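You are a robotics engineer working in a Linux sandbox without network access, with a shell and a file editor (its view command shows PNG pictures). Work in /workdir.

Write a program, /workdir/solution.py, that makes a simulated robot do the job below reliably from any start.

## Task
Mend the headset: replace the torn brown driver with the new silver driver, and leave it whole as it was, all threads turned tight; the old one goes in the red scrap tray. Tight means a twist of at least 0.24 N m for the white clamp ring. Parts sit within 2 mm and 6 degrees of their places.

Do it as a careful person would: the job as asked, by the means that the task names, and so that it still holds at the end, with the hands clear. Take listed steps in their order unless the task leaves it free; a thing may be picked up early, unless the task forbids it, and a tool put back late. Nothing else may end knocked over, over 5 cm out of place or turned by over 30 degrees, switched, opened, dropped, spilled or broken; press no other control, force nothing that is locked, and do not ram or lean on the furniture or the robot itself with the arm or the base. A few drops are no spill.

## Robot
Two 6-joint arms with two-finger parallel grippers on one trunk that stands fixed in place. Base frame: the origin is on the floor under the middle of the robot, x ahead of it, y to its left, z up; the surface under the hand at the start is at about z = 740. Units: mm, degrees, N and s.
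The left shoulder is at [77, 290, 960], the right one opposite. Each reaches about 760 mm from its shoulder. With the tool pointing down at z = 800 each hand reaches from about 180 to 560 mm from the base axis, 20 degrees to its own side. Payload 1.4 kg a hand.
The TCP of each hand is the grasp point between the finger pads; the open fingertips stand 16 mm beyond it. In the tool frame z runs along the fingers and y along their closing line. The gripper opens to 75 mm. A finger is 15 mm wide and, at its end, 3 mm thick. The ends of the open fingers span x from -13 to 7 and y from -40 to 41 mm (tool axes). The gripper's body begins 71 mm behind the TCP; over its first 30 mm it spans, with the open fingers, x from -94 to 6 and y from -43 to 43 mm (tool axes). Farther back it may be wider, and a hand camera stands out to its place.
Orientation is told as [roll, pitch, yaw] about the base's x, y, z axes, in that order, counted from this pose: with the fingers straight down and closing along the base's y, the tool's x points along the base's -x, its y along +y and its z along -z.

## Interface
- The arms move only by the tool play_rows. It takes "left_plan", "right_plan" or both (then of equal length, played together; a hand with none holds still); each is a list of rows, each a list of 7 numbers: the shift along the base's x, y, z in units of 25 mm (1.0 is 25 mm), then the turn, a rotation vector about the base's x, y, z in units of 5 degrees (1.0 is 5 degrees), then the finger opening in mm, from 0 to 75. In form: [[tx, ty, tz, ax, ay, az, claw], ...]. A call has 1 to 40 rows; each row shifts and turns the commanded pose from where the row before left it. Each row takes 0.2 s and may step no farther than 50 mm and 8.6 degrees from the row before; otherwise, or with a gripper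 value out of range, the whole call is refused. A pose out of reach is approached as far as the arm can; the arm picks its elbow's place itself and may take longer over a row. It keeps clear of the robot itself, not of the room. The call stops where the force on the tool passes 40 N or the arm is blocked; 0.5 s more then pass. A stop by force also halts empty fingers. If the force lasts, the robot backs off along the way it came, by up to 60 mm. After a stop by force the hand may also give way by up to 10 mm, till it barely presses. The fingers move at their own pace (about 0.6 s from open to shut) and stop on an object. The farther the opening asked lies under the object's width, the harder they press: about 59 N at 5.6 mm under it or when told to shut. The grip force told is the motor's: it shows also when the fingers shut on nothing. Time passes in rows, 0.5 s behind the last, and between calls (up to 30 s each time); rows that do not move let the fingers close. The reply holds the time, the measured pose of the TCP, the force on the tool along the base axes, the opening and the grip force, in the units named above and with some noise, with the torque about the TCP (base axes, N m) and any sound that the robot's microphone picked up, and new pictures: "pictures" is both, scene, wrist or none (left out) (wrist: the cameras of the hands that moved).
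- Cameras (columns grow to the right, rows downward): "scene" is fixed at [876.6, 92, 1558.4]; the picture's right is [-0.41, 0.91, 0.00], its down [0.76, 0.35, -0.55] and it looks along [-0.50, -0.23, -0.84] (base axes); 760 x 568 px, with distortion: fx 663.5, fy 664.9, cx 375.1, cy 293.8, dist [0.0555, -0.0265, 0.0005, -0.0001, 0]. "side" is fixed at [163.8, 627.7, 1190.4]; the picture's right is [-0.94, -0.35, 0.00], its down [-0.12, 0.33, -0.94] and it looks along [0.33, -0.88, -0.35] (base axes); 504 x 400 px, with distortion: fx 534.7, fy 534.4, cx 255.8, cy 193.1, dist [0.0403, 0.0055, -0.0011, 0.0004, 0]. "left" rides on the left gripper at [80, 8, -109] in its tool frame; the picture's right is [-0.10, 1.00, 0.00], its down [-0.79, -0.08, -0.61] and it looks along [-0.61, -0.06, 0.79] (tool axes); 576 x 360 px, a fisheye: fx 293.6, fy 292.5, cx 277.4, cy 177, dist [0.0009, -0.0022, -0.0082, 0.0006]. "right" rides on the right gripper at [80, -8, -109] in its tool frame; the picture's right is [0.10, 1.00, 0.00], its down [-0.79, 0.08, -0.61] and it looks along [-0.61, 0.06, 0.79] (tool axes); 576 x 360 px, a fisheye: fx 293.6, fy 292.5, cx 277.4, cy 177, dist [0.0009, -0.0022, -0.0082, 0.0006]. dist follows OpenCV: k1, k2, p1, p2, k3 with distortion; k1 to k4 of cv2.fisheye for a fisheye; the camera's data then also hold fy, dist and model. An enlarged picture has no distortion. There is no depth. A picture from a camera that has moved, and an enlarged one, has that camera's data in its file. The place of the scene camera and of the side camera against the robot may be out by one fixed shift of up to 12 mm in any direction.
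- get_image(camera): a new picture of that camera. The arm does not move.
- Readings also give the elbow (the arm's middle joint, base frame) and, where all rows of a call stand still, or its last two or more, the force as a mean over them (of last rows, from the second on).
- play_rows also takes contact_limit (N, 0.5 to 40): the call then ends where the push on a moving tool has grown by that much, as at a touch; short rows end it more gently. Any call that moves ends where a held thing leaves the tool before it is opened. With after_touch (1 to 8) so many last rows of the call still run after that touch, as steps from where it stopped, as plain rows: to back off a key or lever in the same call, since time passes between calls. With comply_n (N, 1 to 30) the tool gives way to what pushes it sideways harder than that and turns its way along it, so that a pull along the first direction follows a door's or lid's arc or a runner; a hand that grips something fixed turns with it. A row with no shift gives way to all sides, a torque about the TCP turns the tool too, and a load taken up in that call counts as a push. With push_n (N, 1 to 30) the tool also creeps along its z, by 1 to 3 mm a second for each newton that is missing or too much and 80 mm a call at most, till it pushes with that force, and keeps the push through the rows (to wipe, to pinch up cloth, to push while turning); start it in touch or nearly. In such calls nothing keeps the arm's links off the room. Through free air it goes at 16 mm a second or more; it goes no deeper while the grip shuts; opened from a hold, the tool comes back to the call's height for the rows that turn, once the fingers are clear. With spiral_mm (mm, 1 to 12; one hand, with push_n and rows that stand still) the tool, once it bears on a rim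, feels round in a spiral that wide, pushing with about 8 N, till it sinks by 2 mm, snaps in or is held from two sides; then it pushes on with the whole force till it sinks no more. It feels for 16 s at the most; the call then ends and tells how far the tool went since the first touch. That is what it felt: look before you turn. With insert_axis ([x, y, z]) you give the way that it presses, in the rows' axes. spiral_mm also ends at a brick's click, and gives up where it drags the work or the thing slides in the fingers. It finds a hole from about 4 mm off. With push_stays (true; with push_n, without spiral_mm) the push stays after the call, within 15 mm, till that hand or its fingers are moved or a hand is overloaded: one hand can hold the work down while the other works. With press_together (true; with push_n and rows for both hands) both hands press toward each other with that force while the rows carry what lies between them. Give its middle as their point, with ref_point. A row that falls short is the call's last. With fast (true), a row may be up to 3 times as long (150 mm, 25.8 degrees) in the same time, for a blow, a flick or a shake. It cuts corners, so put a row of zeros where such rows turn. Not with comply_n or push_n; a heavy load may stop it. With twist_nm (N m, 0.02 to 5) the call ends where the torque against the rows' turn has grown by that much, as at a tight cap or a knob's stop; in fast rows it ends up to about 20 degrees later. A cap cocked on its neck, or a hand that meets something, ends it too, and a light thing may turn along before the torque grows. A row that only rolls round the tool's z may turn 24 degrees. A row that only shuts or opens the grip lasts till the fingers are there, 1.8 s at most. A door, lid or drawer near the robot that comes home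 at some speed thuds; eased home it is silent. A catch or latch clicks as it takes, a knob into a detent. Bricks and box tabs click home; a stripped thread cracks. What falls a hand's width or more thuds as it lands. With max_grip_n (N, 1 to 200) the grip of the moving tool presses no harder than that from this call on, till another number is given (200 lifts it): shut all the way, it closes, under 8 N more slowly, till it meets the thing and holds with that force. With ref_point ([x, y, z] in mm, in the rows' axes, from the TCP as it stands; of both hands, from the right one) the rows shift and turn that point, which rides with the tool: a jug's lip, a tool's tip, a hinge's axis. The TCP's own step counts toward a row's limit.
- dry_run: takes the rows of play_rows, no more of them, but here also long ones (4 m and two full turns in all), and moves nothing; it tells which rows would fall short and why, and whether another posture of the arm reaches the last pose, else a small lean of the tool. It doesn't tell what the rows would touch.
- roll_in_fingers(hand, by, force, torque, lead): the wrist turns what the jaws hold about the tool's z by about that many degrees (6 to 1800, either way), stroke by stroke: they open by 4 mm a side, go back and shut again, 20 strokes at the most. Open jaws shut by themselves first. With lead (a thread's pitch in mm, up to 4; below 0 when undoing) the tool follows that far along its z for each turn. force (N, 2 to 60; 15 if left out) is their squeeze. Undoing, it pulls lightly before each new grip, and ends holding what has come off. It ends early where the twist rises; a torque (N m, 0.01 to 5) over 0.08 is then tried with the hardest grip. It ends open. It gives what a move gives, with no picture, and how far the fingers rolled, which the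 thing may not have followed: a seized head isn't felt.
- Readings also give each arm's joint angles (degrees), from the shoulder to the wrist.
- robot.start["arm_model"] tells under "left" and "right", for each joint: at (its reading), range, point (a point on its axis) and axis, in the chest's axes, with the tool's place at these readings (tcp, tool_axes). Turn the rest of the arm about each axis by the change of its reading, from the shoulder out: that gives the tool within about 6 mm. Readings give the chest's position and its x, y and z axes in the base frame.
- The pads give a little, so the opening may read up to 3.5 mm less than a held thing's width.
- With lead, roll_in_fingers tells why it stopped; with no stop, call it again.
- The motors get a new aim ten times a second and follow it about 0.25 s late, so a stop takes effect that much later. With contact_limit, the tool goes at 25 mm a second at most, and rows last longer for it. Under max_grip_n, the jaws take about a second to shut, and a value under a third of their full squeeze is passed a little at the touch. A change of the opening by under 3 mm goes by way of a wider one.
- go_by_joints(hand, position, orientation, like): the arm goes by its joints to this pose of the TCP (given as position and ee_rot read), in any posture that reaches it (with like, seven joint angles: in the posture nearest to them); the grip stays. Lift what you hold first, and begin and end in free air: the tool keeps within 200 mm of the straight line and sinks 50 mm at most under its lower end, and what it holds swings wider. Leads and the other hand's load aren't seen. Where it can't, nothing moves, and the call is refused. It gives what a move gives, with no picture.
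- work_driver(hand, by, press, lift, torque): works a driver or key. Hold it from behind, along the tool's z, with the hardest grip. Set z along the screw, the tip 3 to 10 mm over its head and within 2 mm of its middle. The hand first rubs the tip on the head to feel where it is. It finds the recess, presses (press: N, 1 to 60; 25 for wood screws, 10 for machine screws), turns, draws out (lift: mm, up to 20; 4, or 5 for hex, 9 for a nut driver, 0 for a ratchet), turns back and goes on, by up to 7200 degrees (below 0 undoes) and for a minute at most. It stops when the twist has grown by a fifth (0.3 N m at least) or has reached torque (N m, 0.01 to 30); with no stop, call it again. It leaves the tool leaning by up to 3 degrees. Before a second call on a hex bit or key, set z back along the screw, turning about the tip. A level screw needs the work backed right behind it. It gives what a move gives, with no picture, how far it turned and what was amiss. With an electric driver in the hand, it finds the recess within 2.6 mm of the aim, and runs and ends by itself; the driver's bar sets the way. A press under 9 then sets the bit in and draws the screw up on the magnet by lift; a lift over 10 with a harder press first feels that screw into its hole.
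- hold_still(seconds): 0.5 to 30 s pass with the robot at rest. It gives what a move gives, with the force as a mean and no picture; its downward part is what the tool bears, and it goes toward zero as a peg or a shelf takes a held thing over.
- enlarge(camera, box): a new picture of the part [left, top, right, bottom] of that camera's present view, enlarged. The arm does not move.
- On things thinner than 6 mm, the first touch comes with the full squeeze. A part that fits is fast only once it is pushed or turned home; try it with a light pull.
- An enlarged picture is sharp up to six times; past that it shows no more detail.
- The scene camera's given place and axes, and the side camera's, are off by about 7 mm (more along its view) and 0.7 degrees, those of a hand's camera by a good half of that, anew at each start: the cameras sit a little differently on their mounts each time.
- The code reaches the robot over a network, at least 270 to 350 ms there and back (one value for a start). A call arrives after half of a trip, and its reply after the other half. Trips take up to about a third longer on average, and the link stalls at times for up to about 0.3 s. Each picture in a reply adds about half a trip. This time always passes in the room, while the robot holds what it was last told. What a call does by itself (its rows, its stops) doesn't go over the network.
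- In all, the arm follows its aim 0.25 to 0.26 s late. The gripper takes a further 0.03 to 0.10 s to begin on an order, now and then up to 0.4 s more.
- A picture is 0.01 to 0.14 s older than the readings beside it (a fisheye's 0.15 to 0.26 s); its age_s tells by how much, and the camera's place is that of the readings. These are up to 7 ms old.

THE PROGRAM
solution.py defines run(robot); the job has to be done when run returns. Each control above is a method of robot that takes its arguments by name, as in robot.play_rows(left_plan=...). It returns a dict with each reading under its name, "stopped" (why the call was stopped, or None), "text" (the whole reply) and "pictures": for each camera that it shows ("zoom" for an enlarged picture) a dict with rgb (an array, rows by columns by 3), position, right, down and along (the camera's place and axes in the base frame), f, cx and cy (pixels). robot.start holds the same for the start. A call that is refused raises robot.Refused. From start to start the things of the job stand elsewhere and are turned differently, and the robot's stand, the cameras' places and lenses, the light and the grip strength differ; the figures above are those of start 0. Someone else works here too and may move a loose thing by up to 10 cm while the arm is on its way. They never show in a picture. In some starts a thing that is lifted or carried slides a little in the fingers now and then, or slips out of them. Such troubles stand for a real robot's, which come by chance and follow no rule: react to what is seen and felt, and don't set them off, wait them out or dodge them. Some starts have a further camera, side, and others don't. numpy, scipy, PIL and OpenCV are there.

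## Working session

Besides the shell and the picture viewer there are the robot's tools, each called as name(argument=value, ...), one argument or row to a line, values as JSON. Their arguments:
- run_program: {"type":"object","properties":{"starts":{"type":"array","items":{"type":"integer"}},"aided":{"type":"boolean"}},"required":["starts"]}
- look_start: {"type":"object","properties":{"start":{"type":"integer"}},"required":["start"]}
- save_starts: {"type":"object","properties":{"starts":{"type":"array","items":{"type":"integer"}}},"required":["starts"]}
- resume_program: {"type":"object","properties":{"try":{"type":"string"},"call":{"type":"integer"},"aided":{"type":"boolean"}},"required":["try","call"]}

Start 0 reads:
t: 0.0
left_position: [303.3, 137.8, 977.6]
left_ee_rot: [-0.5, 0.0, -0.3]
left_force: [-0.1, 0.4, -0.1]
left_wrist_torque: [0.0, -0.01, 0.02]
left_gripper_width: 74.9
left_finger_force: 0.1
left_joint angles: [29.3, 12.4, 0.0, 91.4, 76.0, 89.6, 29.0]
left_elbow: [125.4, 261.3, 1216.5]
right_position: [310.1, -120.4, 1002.1]
right_ee_rot: [0.7, -0.1, 0.3]
right_force: [0.0, -0.5, 0.4]
right_wrist_torque: [0.0, 0.0, -0.02]
right_gripper_width: 75.0
right_finger_force: 0.0
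right_joint angles: [31.2, 15.9, 0.0, 81.4, 82.2, 89.5, 30.9]
right_elbow: [137.7, -253.4, 1215.0]
chest position: [-0.1, 0.1, 960.0]
chest axes: [[1.0, 0.0, 0.0], [0.0, 1.0, 0.0], [0.0, 0.0, 1.0]]
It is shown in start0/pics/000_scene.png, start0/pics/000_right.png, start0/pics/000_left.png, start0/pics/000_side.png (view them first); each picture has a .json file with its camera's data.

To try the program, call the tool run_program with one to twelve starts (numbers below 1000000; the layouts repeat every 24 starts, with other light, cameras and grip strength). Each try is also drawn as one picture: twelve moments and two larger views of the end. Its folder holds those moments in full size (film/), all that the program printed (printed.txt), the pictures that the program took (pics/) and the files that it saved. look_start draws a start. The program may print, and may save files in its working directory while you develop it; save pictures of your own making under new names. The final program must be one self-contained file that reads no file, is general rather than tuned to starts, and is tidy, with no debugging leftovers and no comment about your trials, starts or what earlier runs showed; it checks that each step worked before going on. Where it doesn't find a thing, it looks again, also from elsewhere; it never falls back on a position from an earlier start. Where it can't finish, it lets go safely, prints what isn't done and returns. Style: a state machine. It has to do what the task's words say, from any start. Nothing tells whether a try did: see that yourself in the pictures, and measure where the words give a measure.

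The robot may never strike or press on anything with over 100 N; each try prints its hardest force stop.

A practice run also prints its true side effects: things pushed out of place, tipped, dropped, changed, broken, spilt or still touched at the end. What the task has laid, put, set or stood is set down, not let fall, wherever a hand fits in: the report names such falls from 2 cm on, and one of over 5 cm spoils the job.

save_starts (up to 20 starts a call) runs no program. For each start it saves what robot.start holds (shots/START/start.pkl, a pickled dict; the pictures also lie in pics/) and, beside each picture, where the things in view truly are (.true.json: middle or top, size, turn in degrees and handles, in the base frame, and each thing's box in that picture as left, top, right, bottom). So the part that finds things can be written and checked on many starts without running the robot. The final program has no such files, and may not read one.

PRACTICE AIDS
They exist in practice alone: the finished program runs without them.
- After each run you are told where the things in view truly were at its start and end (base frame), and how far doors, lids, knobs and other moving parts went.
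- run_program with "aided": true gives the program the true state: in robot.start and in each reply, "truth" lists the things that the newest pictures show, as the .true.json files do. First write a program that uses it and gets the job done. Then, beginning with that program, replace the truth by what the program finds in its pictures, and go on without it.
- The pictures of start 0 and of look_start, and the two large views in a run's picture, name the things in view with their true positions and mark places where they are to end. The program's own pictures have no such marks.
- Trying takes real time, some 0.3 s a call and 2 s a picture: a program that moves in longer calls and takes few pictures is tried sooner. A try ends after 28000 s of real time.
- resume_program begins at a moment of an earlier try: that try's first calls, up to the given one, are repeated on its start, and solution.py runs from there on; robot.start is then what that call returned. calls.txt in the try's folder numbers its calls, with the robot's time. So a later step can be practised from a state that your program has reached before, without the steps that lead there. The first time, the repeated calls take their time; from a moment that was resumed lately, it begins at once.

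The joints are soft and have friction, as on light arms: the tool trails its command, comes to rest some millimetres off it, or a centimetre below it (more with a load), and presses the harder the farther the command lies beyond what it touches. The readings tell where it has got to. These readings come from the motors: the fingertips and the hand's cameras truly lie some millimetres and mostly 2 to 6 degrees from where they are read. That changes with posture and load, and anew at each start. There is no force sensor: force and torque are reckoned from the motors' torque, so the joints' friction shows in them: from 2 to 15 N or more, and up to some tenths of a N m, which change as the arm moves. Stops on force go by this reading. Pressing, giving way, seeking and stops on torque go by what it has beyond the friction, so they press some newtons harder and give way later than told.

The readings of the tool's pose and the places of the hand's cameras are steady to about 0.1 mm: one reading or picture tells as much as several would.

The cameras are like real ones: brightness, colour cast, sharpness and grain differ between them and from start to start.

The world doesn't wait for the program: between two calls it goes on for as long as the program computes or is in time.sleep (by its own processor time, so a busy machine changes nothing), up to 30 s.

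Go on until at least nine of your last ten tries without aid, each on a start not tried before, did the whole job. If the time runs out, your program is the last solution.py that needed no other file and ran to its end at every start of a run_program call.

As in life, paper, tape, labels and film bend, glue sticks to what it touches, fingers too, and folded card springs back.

```bash
cd /workdir; ls -laR . | head -60; cat start0/pics/*.json; nproc; free -g; python3 -V; pip list 2>/dev/null
```

```text
.:
total 16
drwxr-xr-x  4 agent agent 4096 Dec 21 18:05 .
drwxr-xr-x 22 root  root  4096 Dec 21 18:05 ..
drwxr-xr-x  2 agent agent 4096 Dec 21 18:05 pics
drwxr-xr-x  3 agent agent 4096 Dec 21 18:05 start0

./pics:
total 8
drwxr-xr-x 2 agent agent 4096 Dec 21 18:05 .
drwxr-xr-x 4 agent agent 4096 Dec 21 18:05 ..

./start0:
total 12
drwxr-xr-x 3 agent agent 4096 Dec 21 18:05 .
drwxr-xr-x 4 agent agent 4096 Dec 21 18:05 ..
drwxr-xr-x 2 agent agent 4096 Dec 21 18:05 pics

./start0/pics:
total 1312
drwxr-xr-x 2 agent agent   4096 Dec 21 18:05 .
drwxr-xr-x 3 agent agent   4096 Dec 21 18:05 ..
-rw-r--r-- 1 agent agent    275 Jan  1  1970 000_left.json
-rw-r--r-- 1 agent agent 256788 Jan  1  1970 000_left.png
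-rw-r--r-- 1 agent agent    272 Jan  1  1970 000_right.json
-rw-r--r-- 1 agent agent 266036 Jan  1  1970 000_right.png
-rw-r--r-- 1 agent agent    274 Jan  1  1970 000_scene.json
-rw-r--r-- 1 agent agent 525770 Jan  1  1970 000_scene.png
-rw-r--r-- 1 agent agent    275 Jan  1  1970 000_side.json
-rw-r--r-- 1 agent agent 264961 Jan  1  1970 000_side.png
{"position": [222.9, 147.4, 1086.8], "right": [0.1007, 0.9949, -0.0068], "down": [0.7878, -0.0756, 0.6113], "along": [0.6077, -0.0668, -0.7914], "f": 293.6, "cx": 277.4, "cy": 177.0, "fy": 292.5, "dist": [0.0009, -0.0022, -0.0082, 0.0006], "model": "fisheye", "age_s": 0.219}{"position": [229.4, -130.3, 1111.0], "right": [-0.1042, 0.9944, 0.0135], "down": [0.7856, 0.074, 0.6143], "along": [0.6099, 0.0747, -0.789], "f": 293.6, "cx": 277.4, "cy": 177.0, "fy": 292.5, "dist": [0.0009, -0.0022, -0.0082, 0.0006], "model": "fisheye", "age_s": 0.229}{"position": [876.6, 92.0, 1558.4], "right": [-0.4149, 0.9099, 0.0], "down": [0.7614, 0.3472, -0.5474], "along": [-0.4981, -0.2271, -0.8368], "f": 663.5, "cx": 375.1, "cy": 293.8, "fy": 664.9, "dist": [0.0555, -0.0265, 0.0005, -0.0001, 0], "model": "radial", "age_s": 0.094}{"position": [163.8, 627.7, 1190.4], "right": [-0.9365, -0.3508, 0.0], "down": [-0.1239, 0.3308, -0.9355], "along": [0.3282, -0.8761, -0.3532], "f": 534.7, "cx": 255.8, "cy": 193.1, "fy": 534.4, "dist": [0.0403, 0.0055, -0.0011, 0.0004, 0], "model": "radial", "age_s": 0.075}2
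               total        used        free      shared  buff/cache   available
Mem:               3           0           3           0           0           3
Swap:              0           0           0
Python 3.13.15
```

View /workdir/start0/pics/000_scene.png

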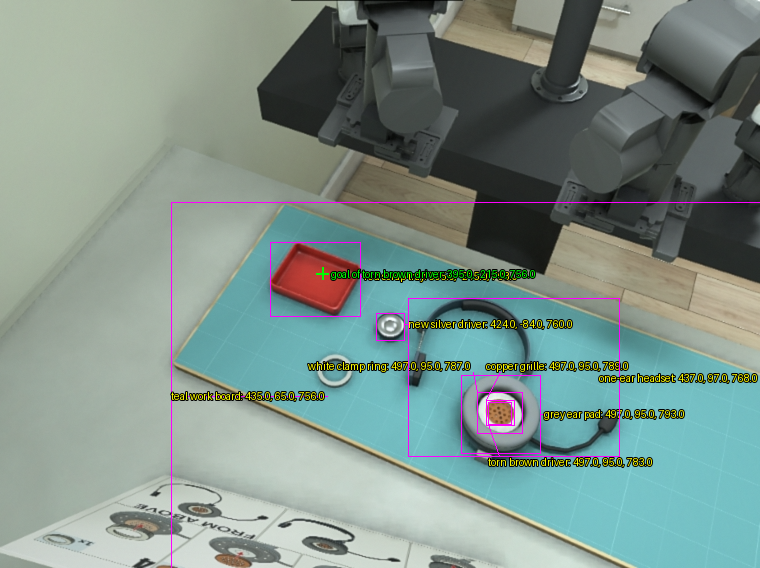

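View /workdir/start0/pics/000_right.png

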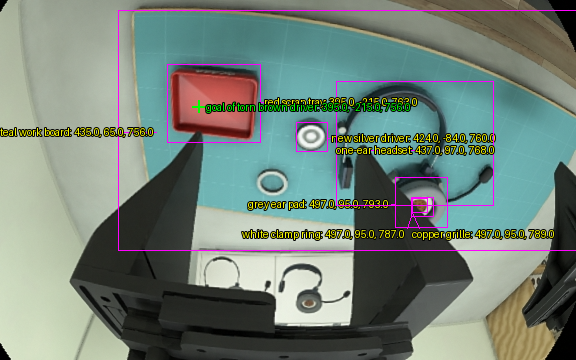

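View /workdir/start0/pics/000_left.png

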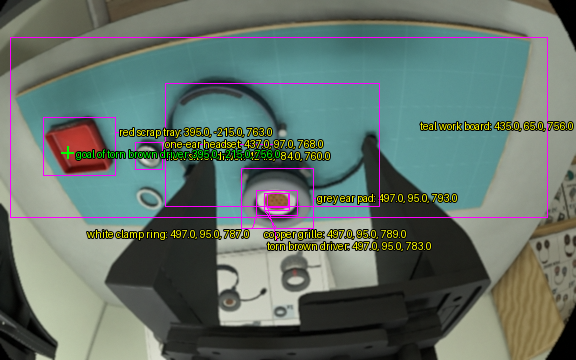

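View /workdir/start0/pics/000_side.png

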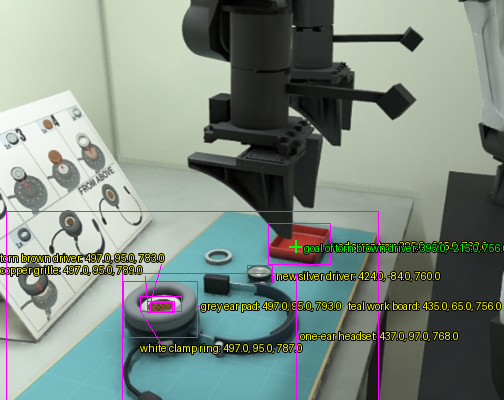

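save_starts(
  starts=[0,1,2,3,4,5,6,7,8,9,10,11,12,13,14,15,16,17,18,19],
)

```text
shots/0: start.pkl, pics/000_scene.true.json, pics/000_right.true.json, pics/000_left.true.json, pics/000_side.true.json
shots/1: start.pkl, pics/000_scene.true.json, pics/000_right.true.json, pics/000_left.true.json, pics/000_side.true.json
shots/2: start.pkl, pics/000_scene.true.json, pics/000_right.true.json, pics/000_left.true.json, pics/000_side.true.json
shots/3: start.pkl, pics/000_scene.true.json, pics/000_right.true.json, pics/000_left.true.json, pics/000_side.true.json
shots/4: start.pkl, pics/000_scene.true.json, pics/000_right.true.json, pics/000_left.true.json, pics/000_side.true.json
shots/5: start.pkl, pics/000_scene.true.json, pics/000_right.true.json, pics/000_left.true.json, pics/000_side.true.json
shots/6: start.pkl, pics/000_scene.true.json, pics/000_right.true.json, pics/000_left.true.json, pics/000_side.true.json
shots/7: start.pkl, pics/000_scene.true.json, pics/000_right.true.json, pics/000_left.true.json, pics/000_side.true.json
shots/8: start.pkl, pics/000_scene.true.json, pics/000_right.true.json, pics/000_left.true.json, pics/000_side.true.json
shots/9: start.pkl, pics/000_scene.true.json, pics/000_right.true.json, pics/000_left.true.json, pics/000_side.true.json
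shots/10: start.pkl, pics/000_scene.true.json, pics/000_right.true.json, pics/000_left.true.json, pics/000_side.true.json
shots/11: start.pkl, pics/000_scene.true.json, pics/000_right.true.json, pics/000_left.true.json, pics/000_side.true.json
shots/12: start.pkl, pics/000_scene.true.json, pics/000_right.true.json, pics/000_left.true.json, pics/000_side.true.json
shots/13: start.pkl, pics/000_scene.true.json, pics/000_right.true.json, pics/000_left.true.json, pics/000_side.true.json
shots/14: start.pkl, pics/000_scene.true.json, pics/000_right.true.json, pics/000_left.true.json, pics/000_side.true.json
shots/15: start.pkl, pics/000_scene.true.json, pics/000_right.true.json, pics/000_left.true.json, pics/000_side.true.json
shots/16: start.pkl, pics/000_scene.true.json, pics/000_right.true.json, pics/000_left.true.json, pics/000_side.true.json
shots/17: start.pkl, pics/000_scene.true.json, pics/000_right.true.json, pics/000_left.true.json, pics/000_side.true.json
shots/18: start.pkl, pics/000_scene.true.json, pics/000_right.true.json, pics/000_left.true.json, pics/000_side.true.json
shots/19: start.pkl, pics/000_scene.true.json, pics/000_right.true.json, pics/000_left.true.json, pics/000_side.true.json
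```

```bash
cd /workdir; ls -R shots | head -40; cat shots/0/pics/*scene.true.json; python3 -c "
import numpy, scipy, cv2, PIL; print(numpy.__version__, scipy.__version__, cv2.__version__, PIL.__version__)"; python3 -c "import matplotlib"; python3 -c "import torch"; python3 -c "import sklearn"; which gcc g++ cc
```

```text
shots:
0
1
10
11
12
13
14
15
16
17
18
19
2
3
4
5
6
7
8
9

shots/0:
pics
start.pkl

shots/0/pics:
000_left.json
000_left.png
000_left.true.json
000_right.json
000_right.png
000_right.true.json
000_scene.json
000_scene.png
000_scene.true.json
000_side.json
000_side.png
000_side.true.json

{"time_s": 0.0, "things": [{"name": "new silver driver", "centre": [424.0, -84.0, 760.0], "size": [40.0, 40.0, 16.0], "yaw": -74.0, "tilt": 0, "foot_top_z": [752.0, 768.0], "box": [376, 313, 404, 340]}, {"name": "copper grille", "centre": [497.0, 95.0, 789.0], "size": [45.0, 45.0, 6.0], "yaw": -90.0, "tilt": 0, "foot_top_z": [786.0, 792.0], "box": [486, 400, 514, 425]}, {"name": "white clamp ring", "centre": [497.0, 95.0, 787.0], "size": [54.0, 53.0, 15.0], "yaw": -90.0, "tilt": 0, "foot_top_z": [779.0, 794.0], "box": [477, 392, 522, 433]}, {"name": "grey ear pad", "centre": [497.0, 95.0, 793.0], "size": [95.0, 93.0, 29.0], "yaw": -90.0, "tilt": 0, "foot_top_z": [778.0, 807.0], "box": [461, 375, 540, 453]}, {"name": "torn brown driver", "centre": [497.0, 95.0, 783.0], "size": [40.0, 40.0, 16.0], "yaw": -90.0, "tilt": 0, "foot_top_z": [774.0, 791.0], "box": [488, 402, 511, 424]}, {"name": "scrap", "top": [395.0, -215.0, 756.0], "size": [104.0, 79.0], "yaw": -90.0}, {"name": "one-ear headset", "centre": [437.0, 97.0, 768.0], "size": [275.0, 212.0, 33.0], "yaw": -90.0, "tilt": 0, "foot_top_z": [752.0, 785.0], "box": [408, 298, 619, 456]}, {"name": "red scrap tray", "centre":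 [395.0, -215.0, 763.0], "size": [110.0, 85.0, 22.0], "yaw": -90.0, "tilt": 0, "foot_top_z": [752.0, 774.0], "box": [270, 242, 360, 316]}, {"name": "teal work board", "centre": [435.0, 65.0, 756.0], "size": [800.0, 320.0, 32.0], "yaw": -90.0, "tilt": 0, "foot_top_z": [740.0, 772.0], "box": [171, 202, 772, 591]}]}2.3.5 1.16.1 4.12.0 12.3.0Traceback (most recent call last):
  File "<string>", line 1, in <module>
    import matplotlib
ModuleNotFoundError: No module named 'matplotlib'
Traceback (most recent call last):
  File "<string>", line 1, in <module>
    import torch
ModuleNotFoundError: No module named 'torch'
Traceback (most recent call last):
  File "<string>", line 1, in <module>
    import sklearn
ModuleNotFoundError: No module named 'sklearn'
which: no gcc in (/usr/local/sbin:/usr/local/bin:/usr/sbin:/usr/bin:/sbin:/bin)
which: no g++ in (/usr/local/sbin:/usr/local/bin:/usr/sbin:/usr/bin:/sbin:/bin)
which: no cc in (/usr/local/sbin:/usr/local/bin:/usr/sbin:/usr/bin:/sbin:/bin)
```

```bash
cd /workdir; mkdir -p dev; cat > dev/mont.py <<'E'
import sys, cv2, numpy as np
def mont(files, cols, out, scale=1.0, labels=None):
    ims=[cv2.imread(f) if isinstance(f,str) else f for f in files]
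    ims=[cv2.resize(i,None,fx=scale,fy=scale,interpolation=cv2.INTER_AREA if scale<1 else cv2.INTER_CUBIC) for i in ims]
    h=max(i.shape[0] for i in ims); w=max(i.shape[1] for i in ims)
    rows=(len(ims)+cols-1)//cols
    M=np.zeros((rows*h,cols*w,3),np.uint8)
    for k,i in enumerate(ims):
        r,c=divmod(k,cols); M[r*h:r*h+i.shape[0],c*w:c*w+i.shape[1]]=i
        lab=labels[k] if labels else (files[k][-28:] if isinstance(files[k],str) else str(k))
        cv2.putText(M,lab,(c*w+3,r*h+12),0,0.4,(0,0,0),3); cv2.putText(M,lab,(c*w+3,r*h+12),0,0.4,(0,255,255),1)
    cv2.imwrite(out,M)
if __name__=='__main__':
    mont(sys.argv[4:],int(sys.argv[2]),sys.argv[1],float(sys.argv[3]))
E
python3 dev/mont.py dev/m.png 4 0.62 $(for i in $(seq 0 11); do echo shots/$i/pics/000_scene.png; done)
python3 - <<'E'
import pickle,json
s=pickle.load(open('shots/0/start.pkl','rb'))
for k,v in s.items():
    if k=='pictures':
        for c,p in v.items(): print(c,{a:(b if a!='rgb' else b.shape) for a,b in p.items()})
    else: print(k,v)
for i in range(20):
    t=json.load(open(f'shots/{i}/pics/000_scene.true.json'))
    print(i,[(x['name'][:12],x.get('centre',x.get('top')),x['yaw']) for x in t['things'] if x['name'] in ('new silver driver','grey ear pad','red scrap tray','teal work board','one-ear headset')])
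E
```

```text
stopped None
text t: 0.0
left_position: [303.3, 137.8, 977.6]
left_ee_rot: [-0.5, 0.0, -0.3]
left_force: [-0.1, 0.4, -0.1]
left_wrist_torque: [0.0, -0.01, 0.02]
left_gripper_width: 74.9
left_finger_force: 0.1
left_joint angles: [29.3, 12.4, 0.0, 91.4, 76.0, 89.6, 29.0]
left_elbow: [125.4, 261.3, 1216.5]
right_position: [310.1, -120.4, 1002.1]
right_ee_rot: [0.7, -0.1, 0.3]
right_force: [0.0, -0.5, 0.4]
right_wrist_torque: [0.0, 0.0, -0.02]
right_gripper_width: 75.0
right_finger_force: 0.0
right_joint angles: [31.2, 15.9, 0.0, 81.4, 82.2, 89.5, 30.9]
right_elbow: [137.7, -253.4, 1215.0]
chest position: [-0.1, 0.1, 960.0]
chest axes: [[1.0, 0.0, 0.0], [0.0, 1.0, 0.0], [0.0, 0.0, 1.0]]
t 0.0
left_position [303.3, 137.8, 977.6]
left_ee_rot [-0.5, 0.0, -0.3]
left_force [-0.1, 0.4, -0.1]
left_wrist_torque [0.0, -0.01, 0.02]
left_gripper_width 74.9
left_finger_force 0.1
left_joint angles [29.3, 12.4, 0.0, 91.4, 76.0, 89.6, 29.0]
left_elbow [125.4, 261.3, 1216.5]
right_position [310.1, -120.4, 1002.1]
right_ee_rot [0.7, -0.1, 0.3]
right_force [0.0, -0.5, 0.4]
right_wrist_torque [0.0, 0.0, -0.02]
right_gripper_width 75.0
right_finger_force 0.0
right_joint angles [31.2, 15.9, 0.0, 81.4, 82.2, 89.5, 30.9]
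right_elbow [137.7, -253.4, 1215.0]
chest position [-0.1, 0.1, 960.0]
chest axes [[1.0, 0.0, 0.0], [0.0, 1.0, 0.0], [0.0, 0.0, 1.0]]
scene {'position': array([ 876.6,   92. , 1558.4]), 'right': array([-0.4149,  0.9099,  0.    ]), 'down': array([ 0.7614,  0.3472, -0.5474]), 'along': array([-0.4981, -0.2271, -0.8368]), 'f': 663.5, 'cx': 375.1, 'cy': 293.8, 'fy': 664.9, 'dist': array([ 0.0555, -0.0265,  0.0005, -0.0001,  0.    ]), 'model': 'radial', 'age_s': 0.094, 'rgb': (568, 760, 3)}
right {'position': array([ 229.4, -130.3, 1111. ]), 'right': array([-0.1042,  0.9944,  0.0135]), 'down': array([0.7856, 0.074 , 0.6143]), 'along': array([ 0.6099,  0.0747, -0.789 ]), 'f': 293.6, 'cx': 277.4, 'cy': 177.0, 'fy': 292.5, 'dist': array([ 0.0009, -0.0022, -0.0082,  0.0006]), 'model': 'fisheye', 'age_s': 0.229, 'rgb': (360, 576, 3)}
left {'position': array([ 222.9,  147.4, 1086.8]), 'right': array([ 0.1007,  0.9949, -0.0068]), 'down': array([ 0.7878, -0.0756,  0.6113]), 'along': array([ 0.6077, -0.0668, -0.7914]), 'f': 293.6, 'cx': 277.4, 'cy': 177.0, 'fy': 292.5, 'dist': array([ 0.0009, -0.0022, -0.0082,  0.0006]), 'model': 'fisheye', 'age_s': 0.219, 'rgb': (360, 576, 3)}
side {'position': array([ 163.8,  627.7, 1190.4]), 'right': array([-0.9365, -0.3508,  0.    ]), 'down': array([-0.1239,  0.3308, -0.9355]), 'along': array([ 0.3282, -0.8761, -0.3532]), 'f': 534.7, 'cx': 255.8, 'cy': 193.1, 'fy': 534.4, 'dist': array([ 0.0403,  0.0055, -0.0011,  0.0004,  0.    ]), 'model': 'radial', 'age_s': 0.075, 'rgb': (400, 504, 3)}
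arm_model {'left': {'at': [29.27, 12.42, 0.0, 91.4, 75.99, 89.58, 29.02], 'range': [[-148.0, 173.0], [-88.0, 118.0], [0.0, 0.0], [2.0, 175.0], [-88.0, 88.0], [2.0, 178.0], [-118.0, 118.0]], 'point': [[60.0, 300.0, -40.9], [77.4, 290.2, 0.0], [77.4, 290.2, 0.0], [127.0, 262.4, 257.8], [347.0, 139.1, 257.6], [381.7, 119.7, 183.7], [347.2, 138.7, 148.3]], 'axis': [[0.0, 0.0, -1.0], [0.489, 0.8723, 0.0], [0.0, 0.0, 0.0], [0.489, 0.8723, 0.0], [0.489, 0.8723, 0.0], [0.8723, -0.489, 0.0033], [0.0007, 0.008, 1.0]], 'slides': [False, False, False, False, False, False, False], 'tcp': [303.1, 137.9, 17.3], 'tool_axes': [[-1.0, 0.0045, 0.0006], [0.0045, 1.0, -0.008], [-0.0007, -0.008, -1.0]]}, 'right': {'at': [31.19, 15.89, 0.0, 81.37, 82.25, 89.47, 30.89], 'range': [[-148.0, 173.0], [-88.0, 118.0], [0.0, 0.0], [2.0, 175.0], [-88.0, 88.0], [2.0, 178.0], [-118.0, 118.0]], 'point': [[60.0, -300.0, -40.9], [77.1, -289.6, 0.0], [77.1, -289.6, 0.0], [138.9, -252.2, 253.9], [353.4, -122.4, 282.4], [387.7, -101.7, 208.8], [354.0, -121.7, 173.1]], 'axis': [[0.0, 0.0, 1.0], [-0.5178, 0.8555, 0.0], [0.0, 0.0, 0.0], [-0.5178, 0.8555, 0.0], [-0.5178, 0.8555, 0.0], [-0.8555, -0.5178, -0.0085], [0.0024, 0.0124, -0.9999]], 'slides': [False, False, False, False, False, False, False], 'tcp': [310.3, -120.3, 42.0], 'tool_axes': [[-1.0, -0.0051, -0.0025], [-0.0052, 0.9999, 0.0124], [0.0024, 0.0124, -0.9999]]}}
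0 [('new silver d', [424.0, -84.0, 760.0], -74.0), ('grey ear pad', [497.0, 95.0, 793.0], -90.0), ('one-ear head', [437.0, 97.0, 768.0], -90.0), ('red scrap tr', [395.0, -215.0, 763.0], -90.0), ('teal work bo', [435.0, 65.0, 756.0], -90.0)]
1 [('new silver d', [484.0, -186.0, 760.0], 64.0), ('grey ear pad', [497.0, 95.0, 793.0], -90.0), ('red scrap tr', [395.0, -215.0, 763.0], -90.0), ('one-ear head', [437.0, 98.0, 768.0], -90.0), ('teal work bo', [435.0, 65.0, 756.0], -90.0)]
2 [('new silver d', [624.0, -74.0, 760.0], 151.0), ('grey ear pad', [426.0, 136.0, 793.0], -45.0), ('one-ear head', [382.0, 95.0, 768.0], -45.0), ('teal work bo', [403.0, 71.0, 756.0], -45.0), ('red scrap tr', [573.0, -156.0, 763.0], -45.0)]
3 [('new silver d', [506.0, 17.0, 760.0], 38.0), ('grey ear pad', [547.0, 195.0, 793.0], -90.0), ('red scrap tr', [445.0, -115.0, 763.0], -90.0), ('teal work bo', [485.0, 165.0, 756.0], -90.0), ('one-ear head', [487.0, 197.0, 768.0], -90.0)]
4 [('new silver d', [503.0, -7.0, 760.0], 123.0), ('grey ear pad', [447.0, 195.0, 793.0], -90.0), ('one-ear head', [387.0, 198.0, 768.0], -90.0), ('teal work bo', [385.0, 165.0, 756.0], -90.0), ('red scrap tr', [495.0, -107.0, 763.0], 7.0)]
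5 [('new silver d', [582.0, 148.0, 760.0], 102.0), ('grey ear pad', [497.0, 145.0, 793.0], -90.0), ('one-ear head', [437.0, 148.0, 768.0], -90.0), ('red scrap tr', [395.0, -165.0, 763.0], -90.0), ('teal work bo', [435.0, 115.0, 756.0], -90.0)]
6 [('new silver d', [502.0, -94.0, 760.0], 55.0), ('grey ear pad', [497.0, 195.0, 793.0], -90.0), ('one-ear head', [437.0, 197.0, 768.0], -90.0), ('teal work bo', [435.0, 165.0, 756.0], -90.0), ('red scrap tr', [395.0, -115.0, 763.0], -90.0)]
7 [('new silver d', [525.0, 12.0, 760.0], -110.0), ('grey ear pad', [497.0, 195.0, 793.0], -90.0), ('red scrap tr', [422.0, -57.0, 763.0], -179.0), ('one-ear head', [437.0, 197.0, 768.0], -90.0), ('teal work bo', [435.0, 165.0, 756.0], -90.0)]
8 [('new silver d', [425.0, -32.0, 760.0], 88.0), ('grey ear pad', [447.0, 145.0, 793.0], -90.0), ('red scrap tr', [345.0, -165.0, 763.0], -90.0), ('one-ear head', [387.0, 147.0, 768.0], -90.0), ('teal work bo', [385.0, 115.0, 756.0], -90.0)]
9 [('new silver d', [617.0, -34.0, 760.0], 136.0), ('grey ear pad', [547.0, 195.0, 793.0], -90.0), ('one-ear head', [487.0, 197.0, 768.0], -90.0), ('teal work bo', [485.0, 165.0, 756.0], -90.0), ('red scrap tr', [470.0, -50.0, 763.0], 36.0)]
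10 [('new silver d', [492.0, -159.0, 760.0], -33.0), ('grey ear pad', [497.0, 145.0, 793.0], -90.0), ('red scrap tr', [395.0, -165.0, 763.0], -90.0), ('one-ear head', [437.0, 147.0, 768.0], -90.0), ('teal work bo', [435.0, 115.0, 756.0], -90.0)]
11 [('new silver d', [528.0, -135.0, 760.0], 113.0), ('grey ear pad', [447.0, 145.0, 793.0], -90.0), ('red scrap tr', [345.0, -165.0, 763.0], -90.0), ('one-ear head', [387.0, 148.0, 768.0], -90.0), ('teal work bo', [385.0, 115.0, 756.0], -90.0)]
12 [('new silver d', [532.0, -95.0, 760.0], 175.0), ('grey ear pad', [547.0, 145.0, 793.0], -90.0), ('red scrap tr', [445.0, -165.0, 763.0], -90.0), ('one-ear head', [487.0, 148.0, 768.0], -90.0), ('teal work bo', [485.0, 115.0, 756.0], -90.0)]
13 [('new silver d', [580.0, -118.0, 760.0], 116.0), ('grey ear pad', [497.0, 145.0, 793.0], -90.0), ('red scrap tr', [429.0, -83.0, 763.0], 81.0), ('one-ear head', [437.0, 147.0, 768.0], -90.0), ('teal work bo', [435.0, 115.0, 756.0], -90.0)]
14 [('new silver d', [598.0, -195.0, 760.0], -2.0), ('grey ear pad', [547.0, 95.0, 793.0], -90.0), ('red scrap tr', [445.0, -215.0, 763.0], -90.0), ('teal work bo', [485.0, 65.0, 756.0], -90.0), ('one-ear head', [487.0, 98.0, 768.0], -90.0)]
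15 [('new silver d', [506.0, -218.0, 760.0], 143.0), ('grey ear pad', [497.0, 45.0, 793.0], -90.0), ('red scrap tr', [395.0, -265.0, 763.0], -90.0), ('one-ear head', [437.0, 47.0, 768.0], -90.0), ('teal work bo', [435.0, 15.0, 756.0], -90.0)]
16 [('new silver d', [636.0, -190.0, 760.0], 117.0), ('grey ear pad', [547.0, 95.0, 793.0], -90.0), ('red scrap tr', [472.0, -158.0, 763.0], 10.0), ('teal work bo', [485.0, 65.0, 756.0], -90.0), ('one-ear head', [487.0, 98.0, 768.0], -90.0)]
17 [('new silver d', [403.0, -109.0, 760.0], -160.0), ('grey ear pad', [447.0, 95.0, 793.0], -90.0), ('red scrap tr', [345.0, -215.0, 763.0], -90.0), ('one-ear head', [387.0, 98.0, 768.0], -90.0), ('teal work bo', [385.0, 65.0, 756.0], -90.0)]
18 [('new silver d', [500.0, -106.0, 760.0], -35.0), ('grey ear pad', [547.0, 95.0, 793.0], -90.0), ('red scrap tr', [445.0, -215.0, 763.0], -90.0), ('one-ear head', [487.0, 97.0, 768.0], -90.0), ('teal work bo', [485.0, 65.0, 756.0], -90.0)]
19 [('new silver d', [506.0, -78.0, 760.0], 104.0), ('grey ear pad', [497.0, 195.0, 793.0], -90.0), ('red scrap tr', [395.0, -115.0, 763.0], -90.0), ('one-ear head', [437.0, 198.0, 768.0], -90.0), ('teal work bo', [435.0, 165.0, 756.0], -90.0)]
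```

View /workdir/dev/m.png

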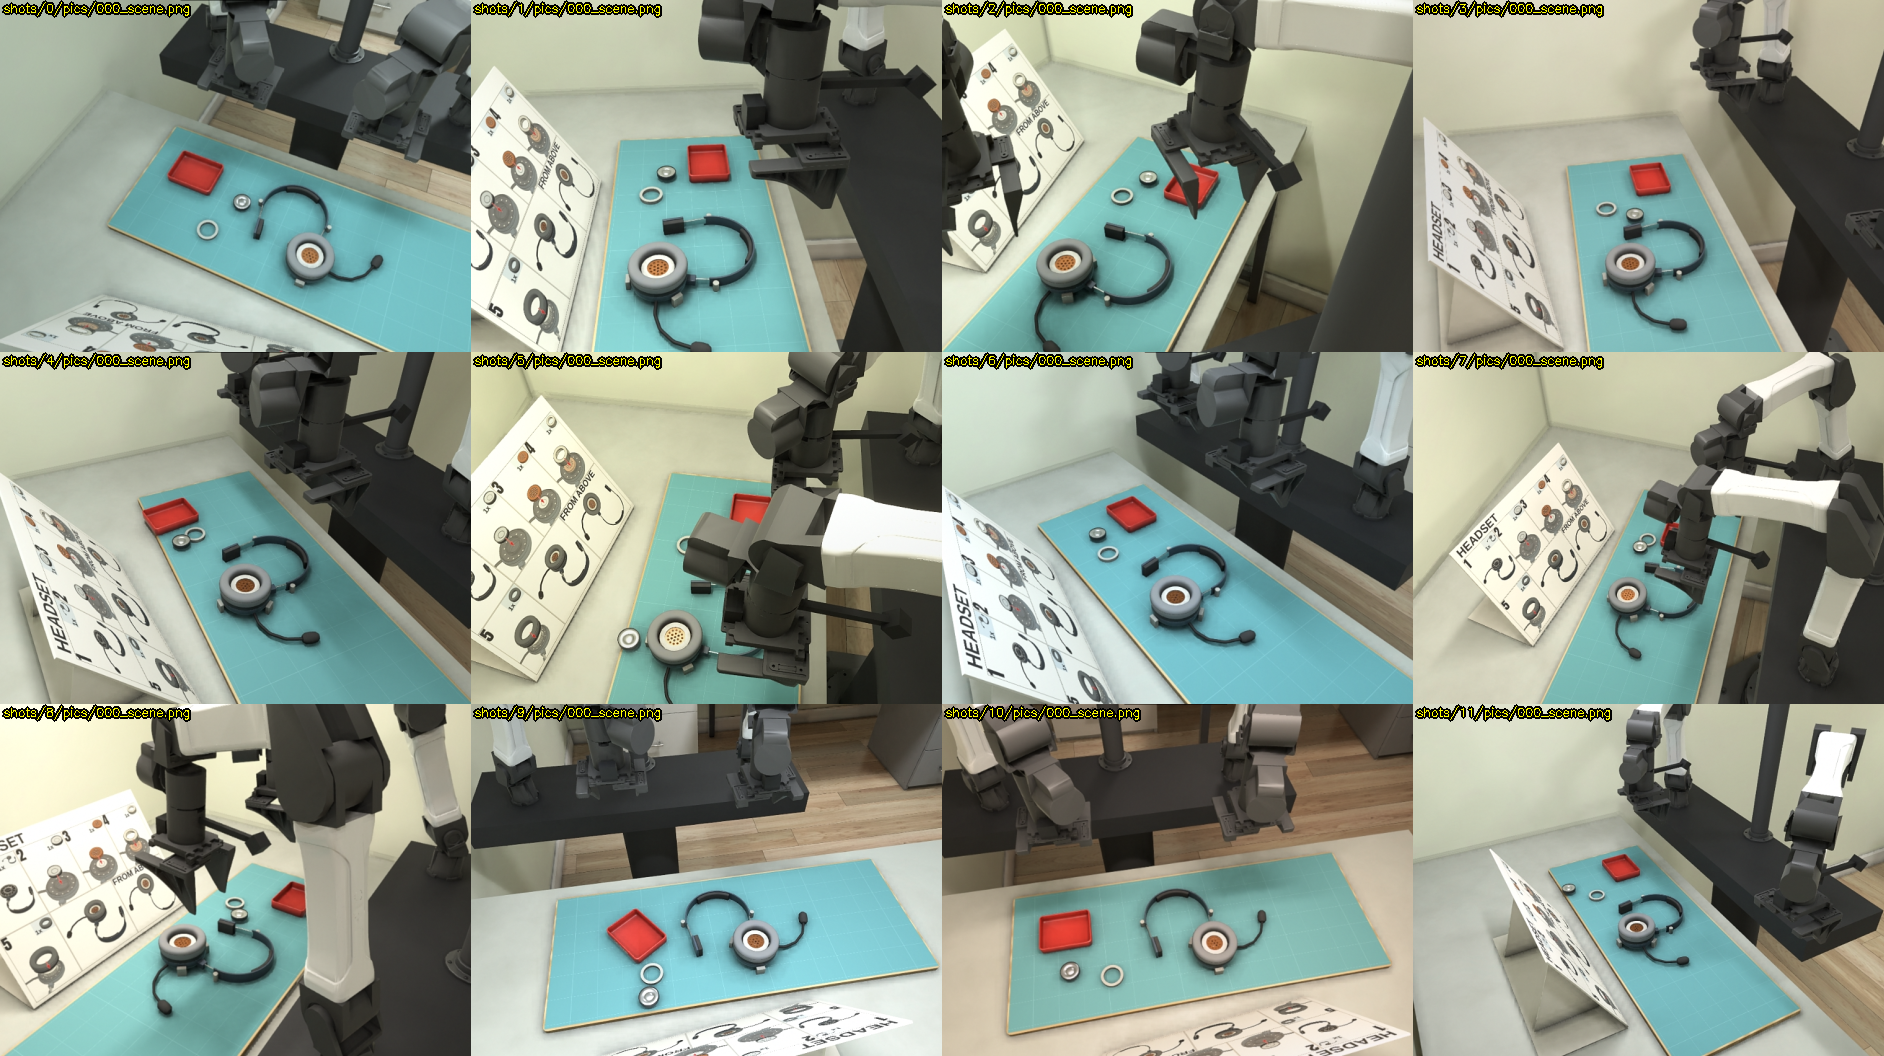

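save_starts(
  starts=[20,21,22,23,24,25,26,27,28,29,30,31,32,33,34,35,36,37,38,39],
)

```text
shots/20: start.pkl, pics/000_scene.true.json, pics/000_right.true.json, pics/000_left.true.json, pics/000_side.true.json
shots/21: start.pkl, pics/000_scene.true.json, pics/000_right.true.json, pics/000_left.true.json, pics/000_side.true.json
shots/22: start.pkl, pics/000_scene.true.json, pics/000_right.true.json, pics/000_left.true.json, pics/000_side.true.json
shots/23: start.pkl, pics/000_scene.true.json, pics/000_right.true.json, pics/000_left.true.json, pics/000_side.true.json
shots/24: start.pkl, pics/000_scene.true.json, pics/000_right.true.json, pics/000_left.true.json, pics/000_side.true.json
shots/25: start.pkl, pics/000_scene.true.json, pics/000_right.true.json, pics/000_left.true.json, pics/000_side.true.json
shots/26: start.pkl, pics/000_scene.true.json, pics/000_right.true.json, pics/000_left.true.json, pics/000_side.true.json
shots/27: start.pkl, pics/000_scene.true.json, pics/000_right.true.json, pics/000_left.true.json, pics/000_side.true.json
shots/28: start.pkl, pics/000_scene.true.json, pics/000_right.true.json, pics/000_left.true.json, pics/000_side.true.json
shots/29: start.pkl, pics/000_scene.true.json, pics/000_right.true.json, pics/000_left.true.json, pics/000_side.true.json
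shots/30: start.pkl, pics/000_scene.true.json, pics/000_right.true.json, pics/000_left.true.json, pics/000_side.true.json
shots/31: start.pkl, pics/000_scene.true.json, pics/000_right.true.json, pics/000_left.true.json, pics/000_side.true.json
shots/32: start.pkl, pics/000_scene.true.json, pics/000_right.true.json, pics/000_left.true.json, pics/000_side.true.json
shots/33: start.pkl, pics/000_scene.true.json, pics/000_right.true.json, pics/000_left.true.json, pics/000_side.true.json
shots/34: start.pkl, pics/000_scene.true.json, pics/000_right.true.json, pics/000_left.true.json, pics/000_side.true.json
shots/35: start.pkl, pics/000_scene.true.json, pics/000_right.true.json, pics/000_left.true.json, pics/000_side.true.json
shots/36: start.pkl, pics/000_scene.true.json, pics/000_right.true.json, pics/000_left.true.json, pics/000_side.true.json
shots/37: start.pkl, pics/000_scene.true.json, pics/000_right.true.json, pics/000_left.true.json, pics/000_side.true.json
shots/38: start.pkl, pics/000_scene.true.json, pics/000_right.true.json, pics/000_left.true.json, pics/000_side.true.json
shots/39: start.pkl, pics/000_scene.true.json, pics/000_right.true.json, pics/000_left.true.json, pics/000_side.true.json
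```

```bash
cd /workdir; python3 dev/mont.py dev/m.png 4 0.62 $(for i in $(seq 12 27); do echo shots/$i/pics/000_scene.png; done)
python3 - <<'E'
import pickle,json,glob
for i in range(20,40):
    t={}
    for f in glob.glob(f'shots/{i}/pics/*.true.json'):
        for x in json.load(open(f))['things']: t[x['name']]=x
    print(i,[(n[:10],t[n].get('centre'),t[n]['yaw']) for n in ('new silver driver','grey ear pad','red scrap tray') if n in t], len(t))
E
```

```text
20 [('new silver', [486.0, -221.0, 760.0], -2.0), ('grey ear p', [447.0, 95.0, 793.0], -90.0), ('red scrap ', [345.0, -215.0, 763.0], -90.0)] 9
21 [('new silver', [574.0, -55.0, 760.0], 161.0), ('grey ear p', [497.0, 145.0, 793.0], -90.0), ('red scrap ', [395.0, -165.0, 763.0], -90.0)] 10
22 [('new silver', [626.0, -185.0, 760.0], 85.0), ('grey ear p', [547.0, 95.0, 793.0], -90.0), ('red scrap ', [445.0, -215.0, 763.0], -90.0)] 9
23 [('new silver', [539.0, -29.0, 760.0], 68.0), ('grey ear p', [547.0, 145.0, 793.0], -90.0), ('red scrap ', [523.0, -137.0, 763.0], 148.0)] 9
24 [('new silver', [424.0, -84.0, 760.0], -74.0), ('grey ear p', [497.0, 95.0, 793.0], -90.0), ('red scrap ', [395.0, -215.0, 763.0], -90.0)] 9
25 [('new silver', [484.0, -186.0, 760.0], 64.0), ('grey ear p', [497.0, 95.0, 793.0], -90.0), ('red scrap ', [395.0, -215.0, 763.0], -90.0)] 9
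26 [('new silver', [624.0, -74.0, 760.0], 151.0), ('grey ear p', [426.0, 136.0, 793.0], -45.0), ('red scrap ', [573.0, -156.0, 763.0], -45.0)] 10
27 [('new silver', [506.0, 17.0, 760.0], 38.0), ('grey ear p', [547.0, 195.0, 793.0], -90.0), ('red scrap ', [445.0, -115.0, 763.0], -90.0)] 9
28 [('new silver', [503.0, -7.0, 760.0], 123.0), ('grey ear p', [447.0, 195.0, 793.0], -90.0), ('red scrap ', [495.0, -107.0, 763.0], 7.0)] 10
29 [('new silver', [582.0, 148.0, 760.0], 102.0), ('grey ear p', [497.0, 145.0, 793.0], -90.0), ('red scrap ', [395.0, -165.0, 763.0], -90.0)] 9
30 [('new silver', [502.0, -94.0, 760.0], 55.0), ('grey ear p', [497.0, 195.0, 793.0], -90.0), ('red scrap ', [395.0, -115.0, 763.0], -90.0)] 9
31 [('new silver', [525.0, 12.0, 760.0], -110.0), ('grey ear p', [497.0, 195.0, 793.0], -90.0), ('red scrap ', [422.0, -57.0, 763.0], -179.0)] 9
32 [('new silver', [425.0, -32.0, 760.0], 88.0), ('grey ear p', [447.0, 145.0, 793.0], -90.0), ('red scrap ', [345.0, -165.0, 763.0], -90.0)] 10
33 [('new silver', [617.0, -34.0, 760.0], 136.0), ('grey ear p', [547.0, 195.0, 793.0], -90.0), ('red scrap ', [470.0, -50.0, 763.0], 36.0)] 9
34 [('new silver', [492.0, -159.0, 760.0], -33.0), ('grey ear p', [497.0, 145.0, 793.0], -90.0), ('red scrap ', [395.0, -165.0, 763.0], -90.0)] 10
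35 [('new silver', [528.0, -135.0, 760.0], 113.0), ('grey ear p', [447.0, 145.0, 793.0], -90.0), ('red scrap ', [345.0, -165.0, 763.0], -90.0)] 10
36 [('new silver', [532.0, -95.0, 760.0], 175.0), ('grey ear p', [547.0, 145.0, 793.0], -90.0), ('red scrap ', [445.0, -165.0, 763.0], -90.0)] 9
37 [('new silver', [580.0, -118.0, 760.0], 116.0), ('grey ear p', [497.0, 145.0, 793.0], -90.0), ('red scrap ', [429.0, -83.0, 763.0], 81.0)] 9
38 [('new silver', [598.0, -195.0, 760.0], -2.0), ('grey ear p', [547.0, 95.0, 793.0], -90.0), ('red scrap ', [445.0, -215.0, 763.0], -90.0)] 9
39 [('new silver', [506.0, -218.0, 760.0], 143.0), ('grey ear p', [497.0, 45.0, 793.0], -90.0), ('red scrap ', [395.0, -265.0, 763.0], -90.0)] 9
```

View /workdir/dev/m.png

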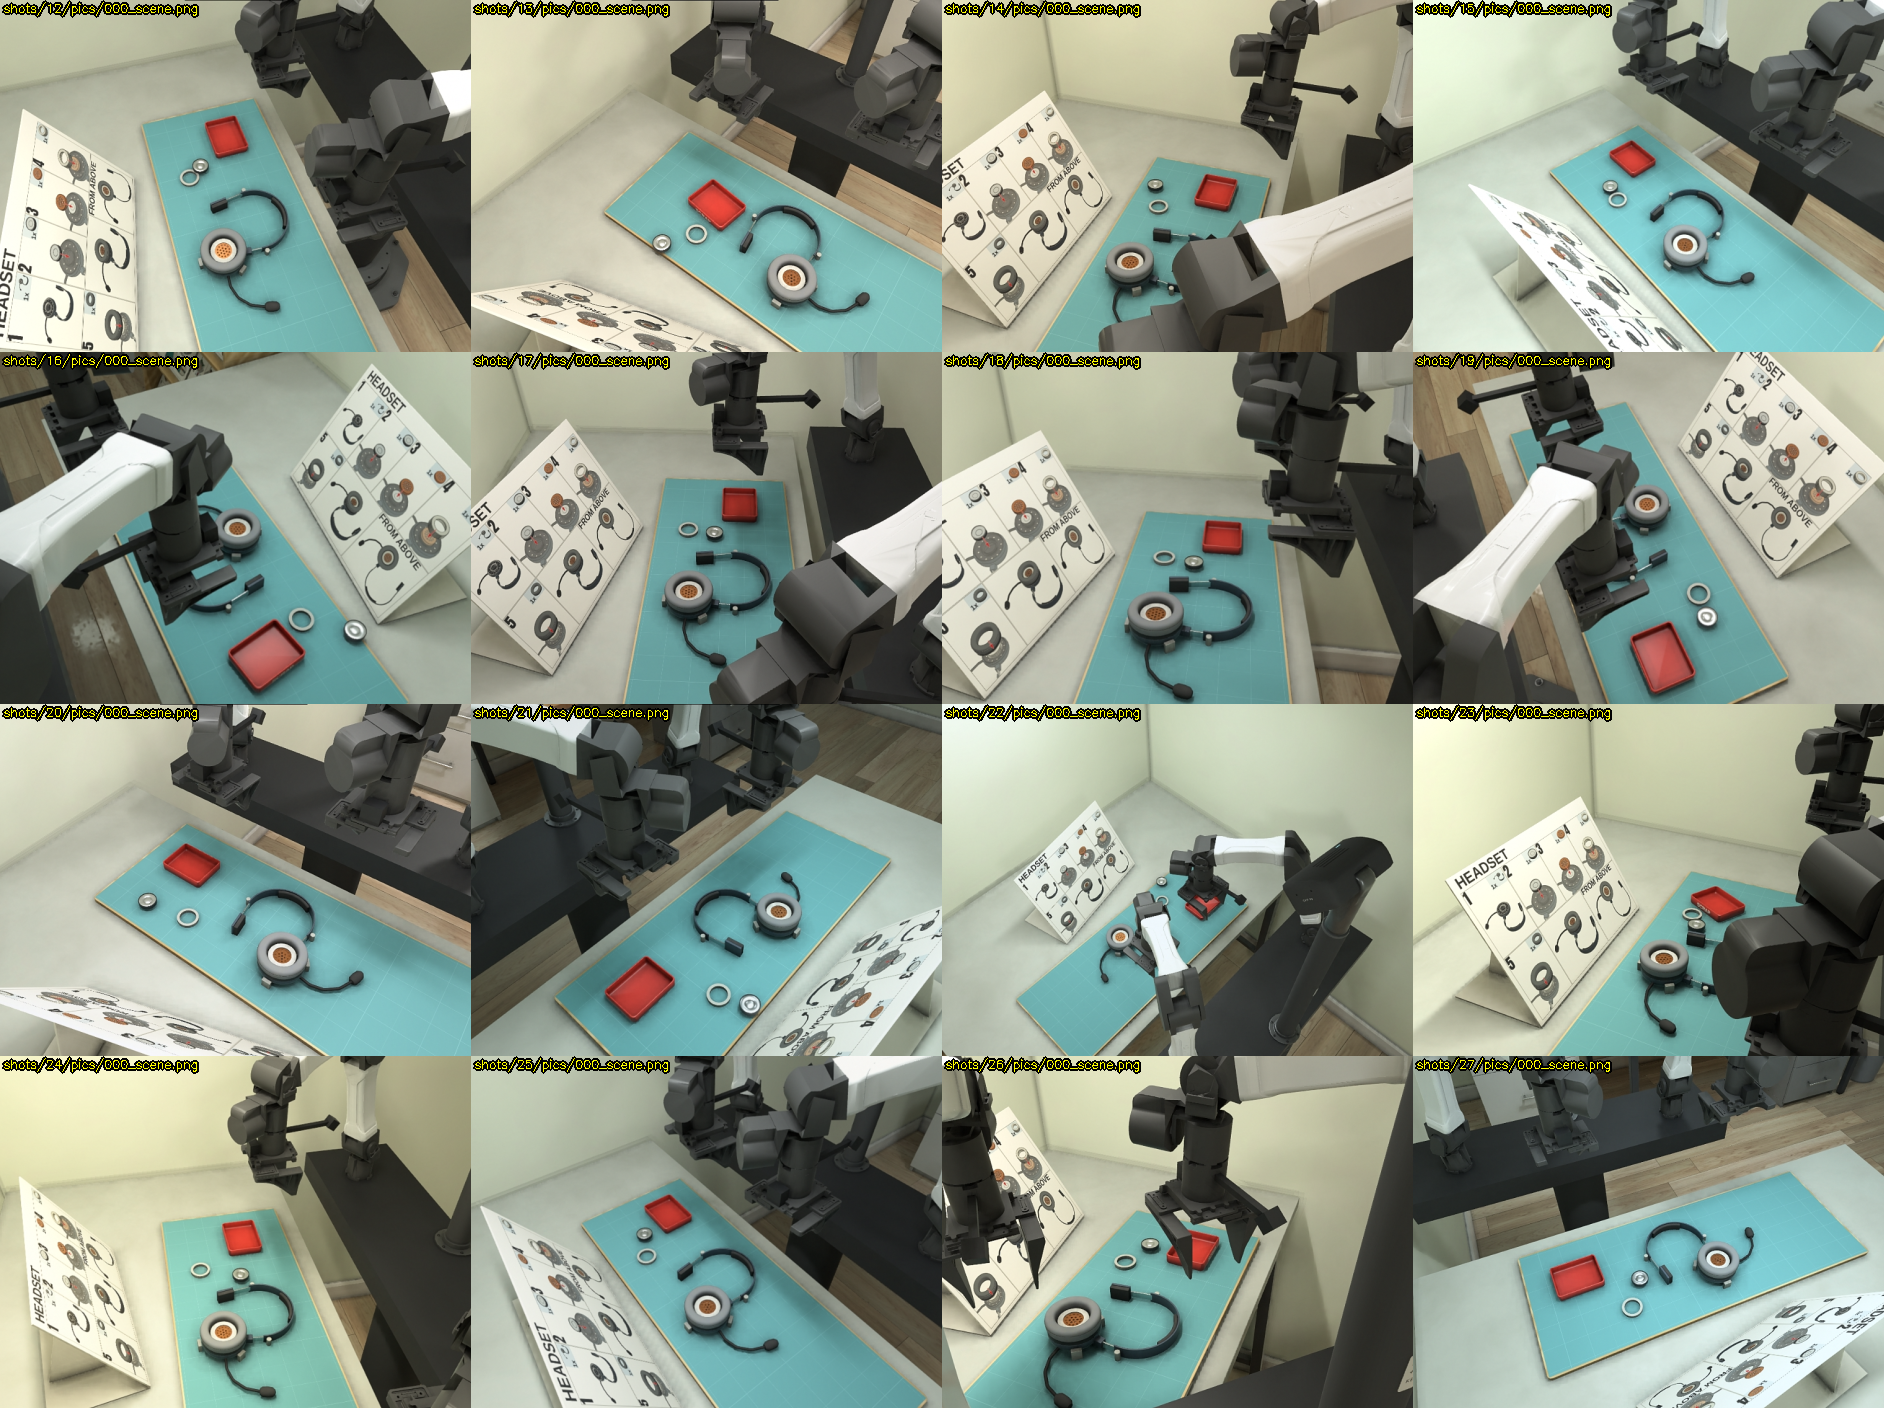

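```bash
cd /workdir; cat > solution.py <<'E'
import numpy as np, cv2
def run(robot):
    def z(cam, box, name):
        r=robot.enlarge(camera=cam, box=box)
        p=r['pictures']['zoom']
        print(name, p['rgb'].shape, {k:v for k,v in p.items() if k!='rgb'})
        print(r['text'])
        cv2.imwrite(name+'.png', p['rgb'][:,:,::-1])
    z('scene',[40,140,380,530],'man_all')
    z('scene',[40,220,220,400],'man_a')
    z('scene',[150,140,330,340],'man_b')
    z('scene',[110,340,290,520],'man_c')
    z('scene',[200,250,380,430],'man_d')
    z('scene',[340,350,470,470],'cup')
    z('scene',[400,270,540,400],'drv')
    z('left',[230,130,330,230],'l')
E
```

```text
(no output)
```

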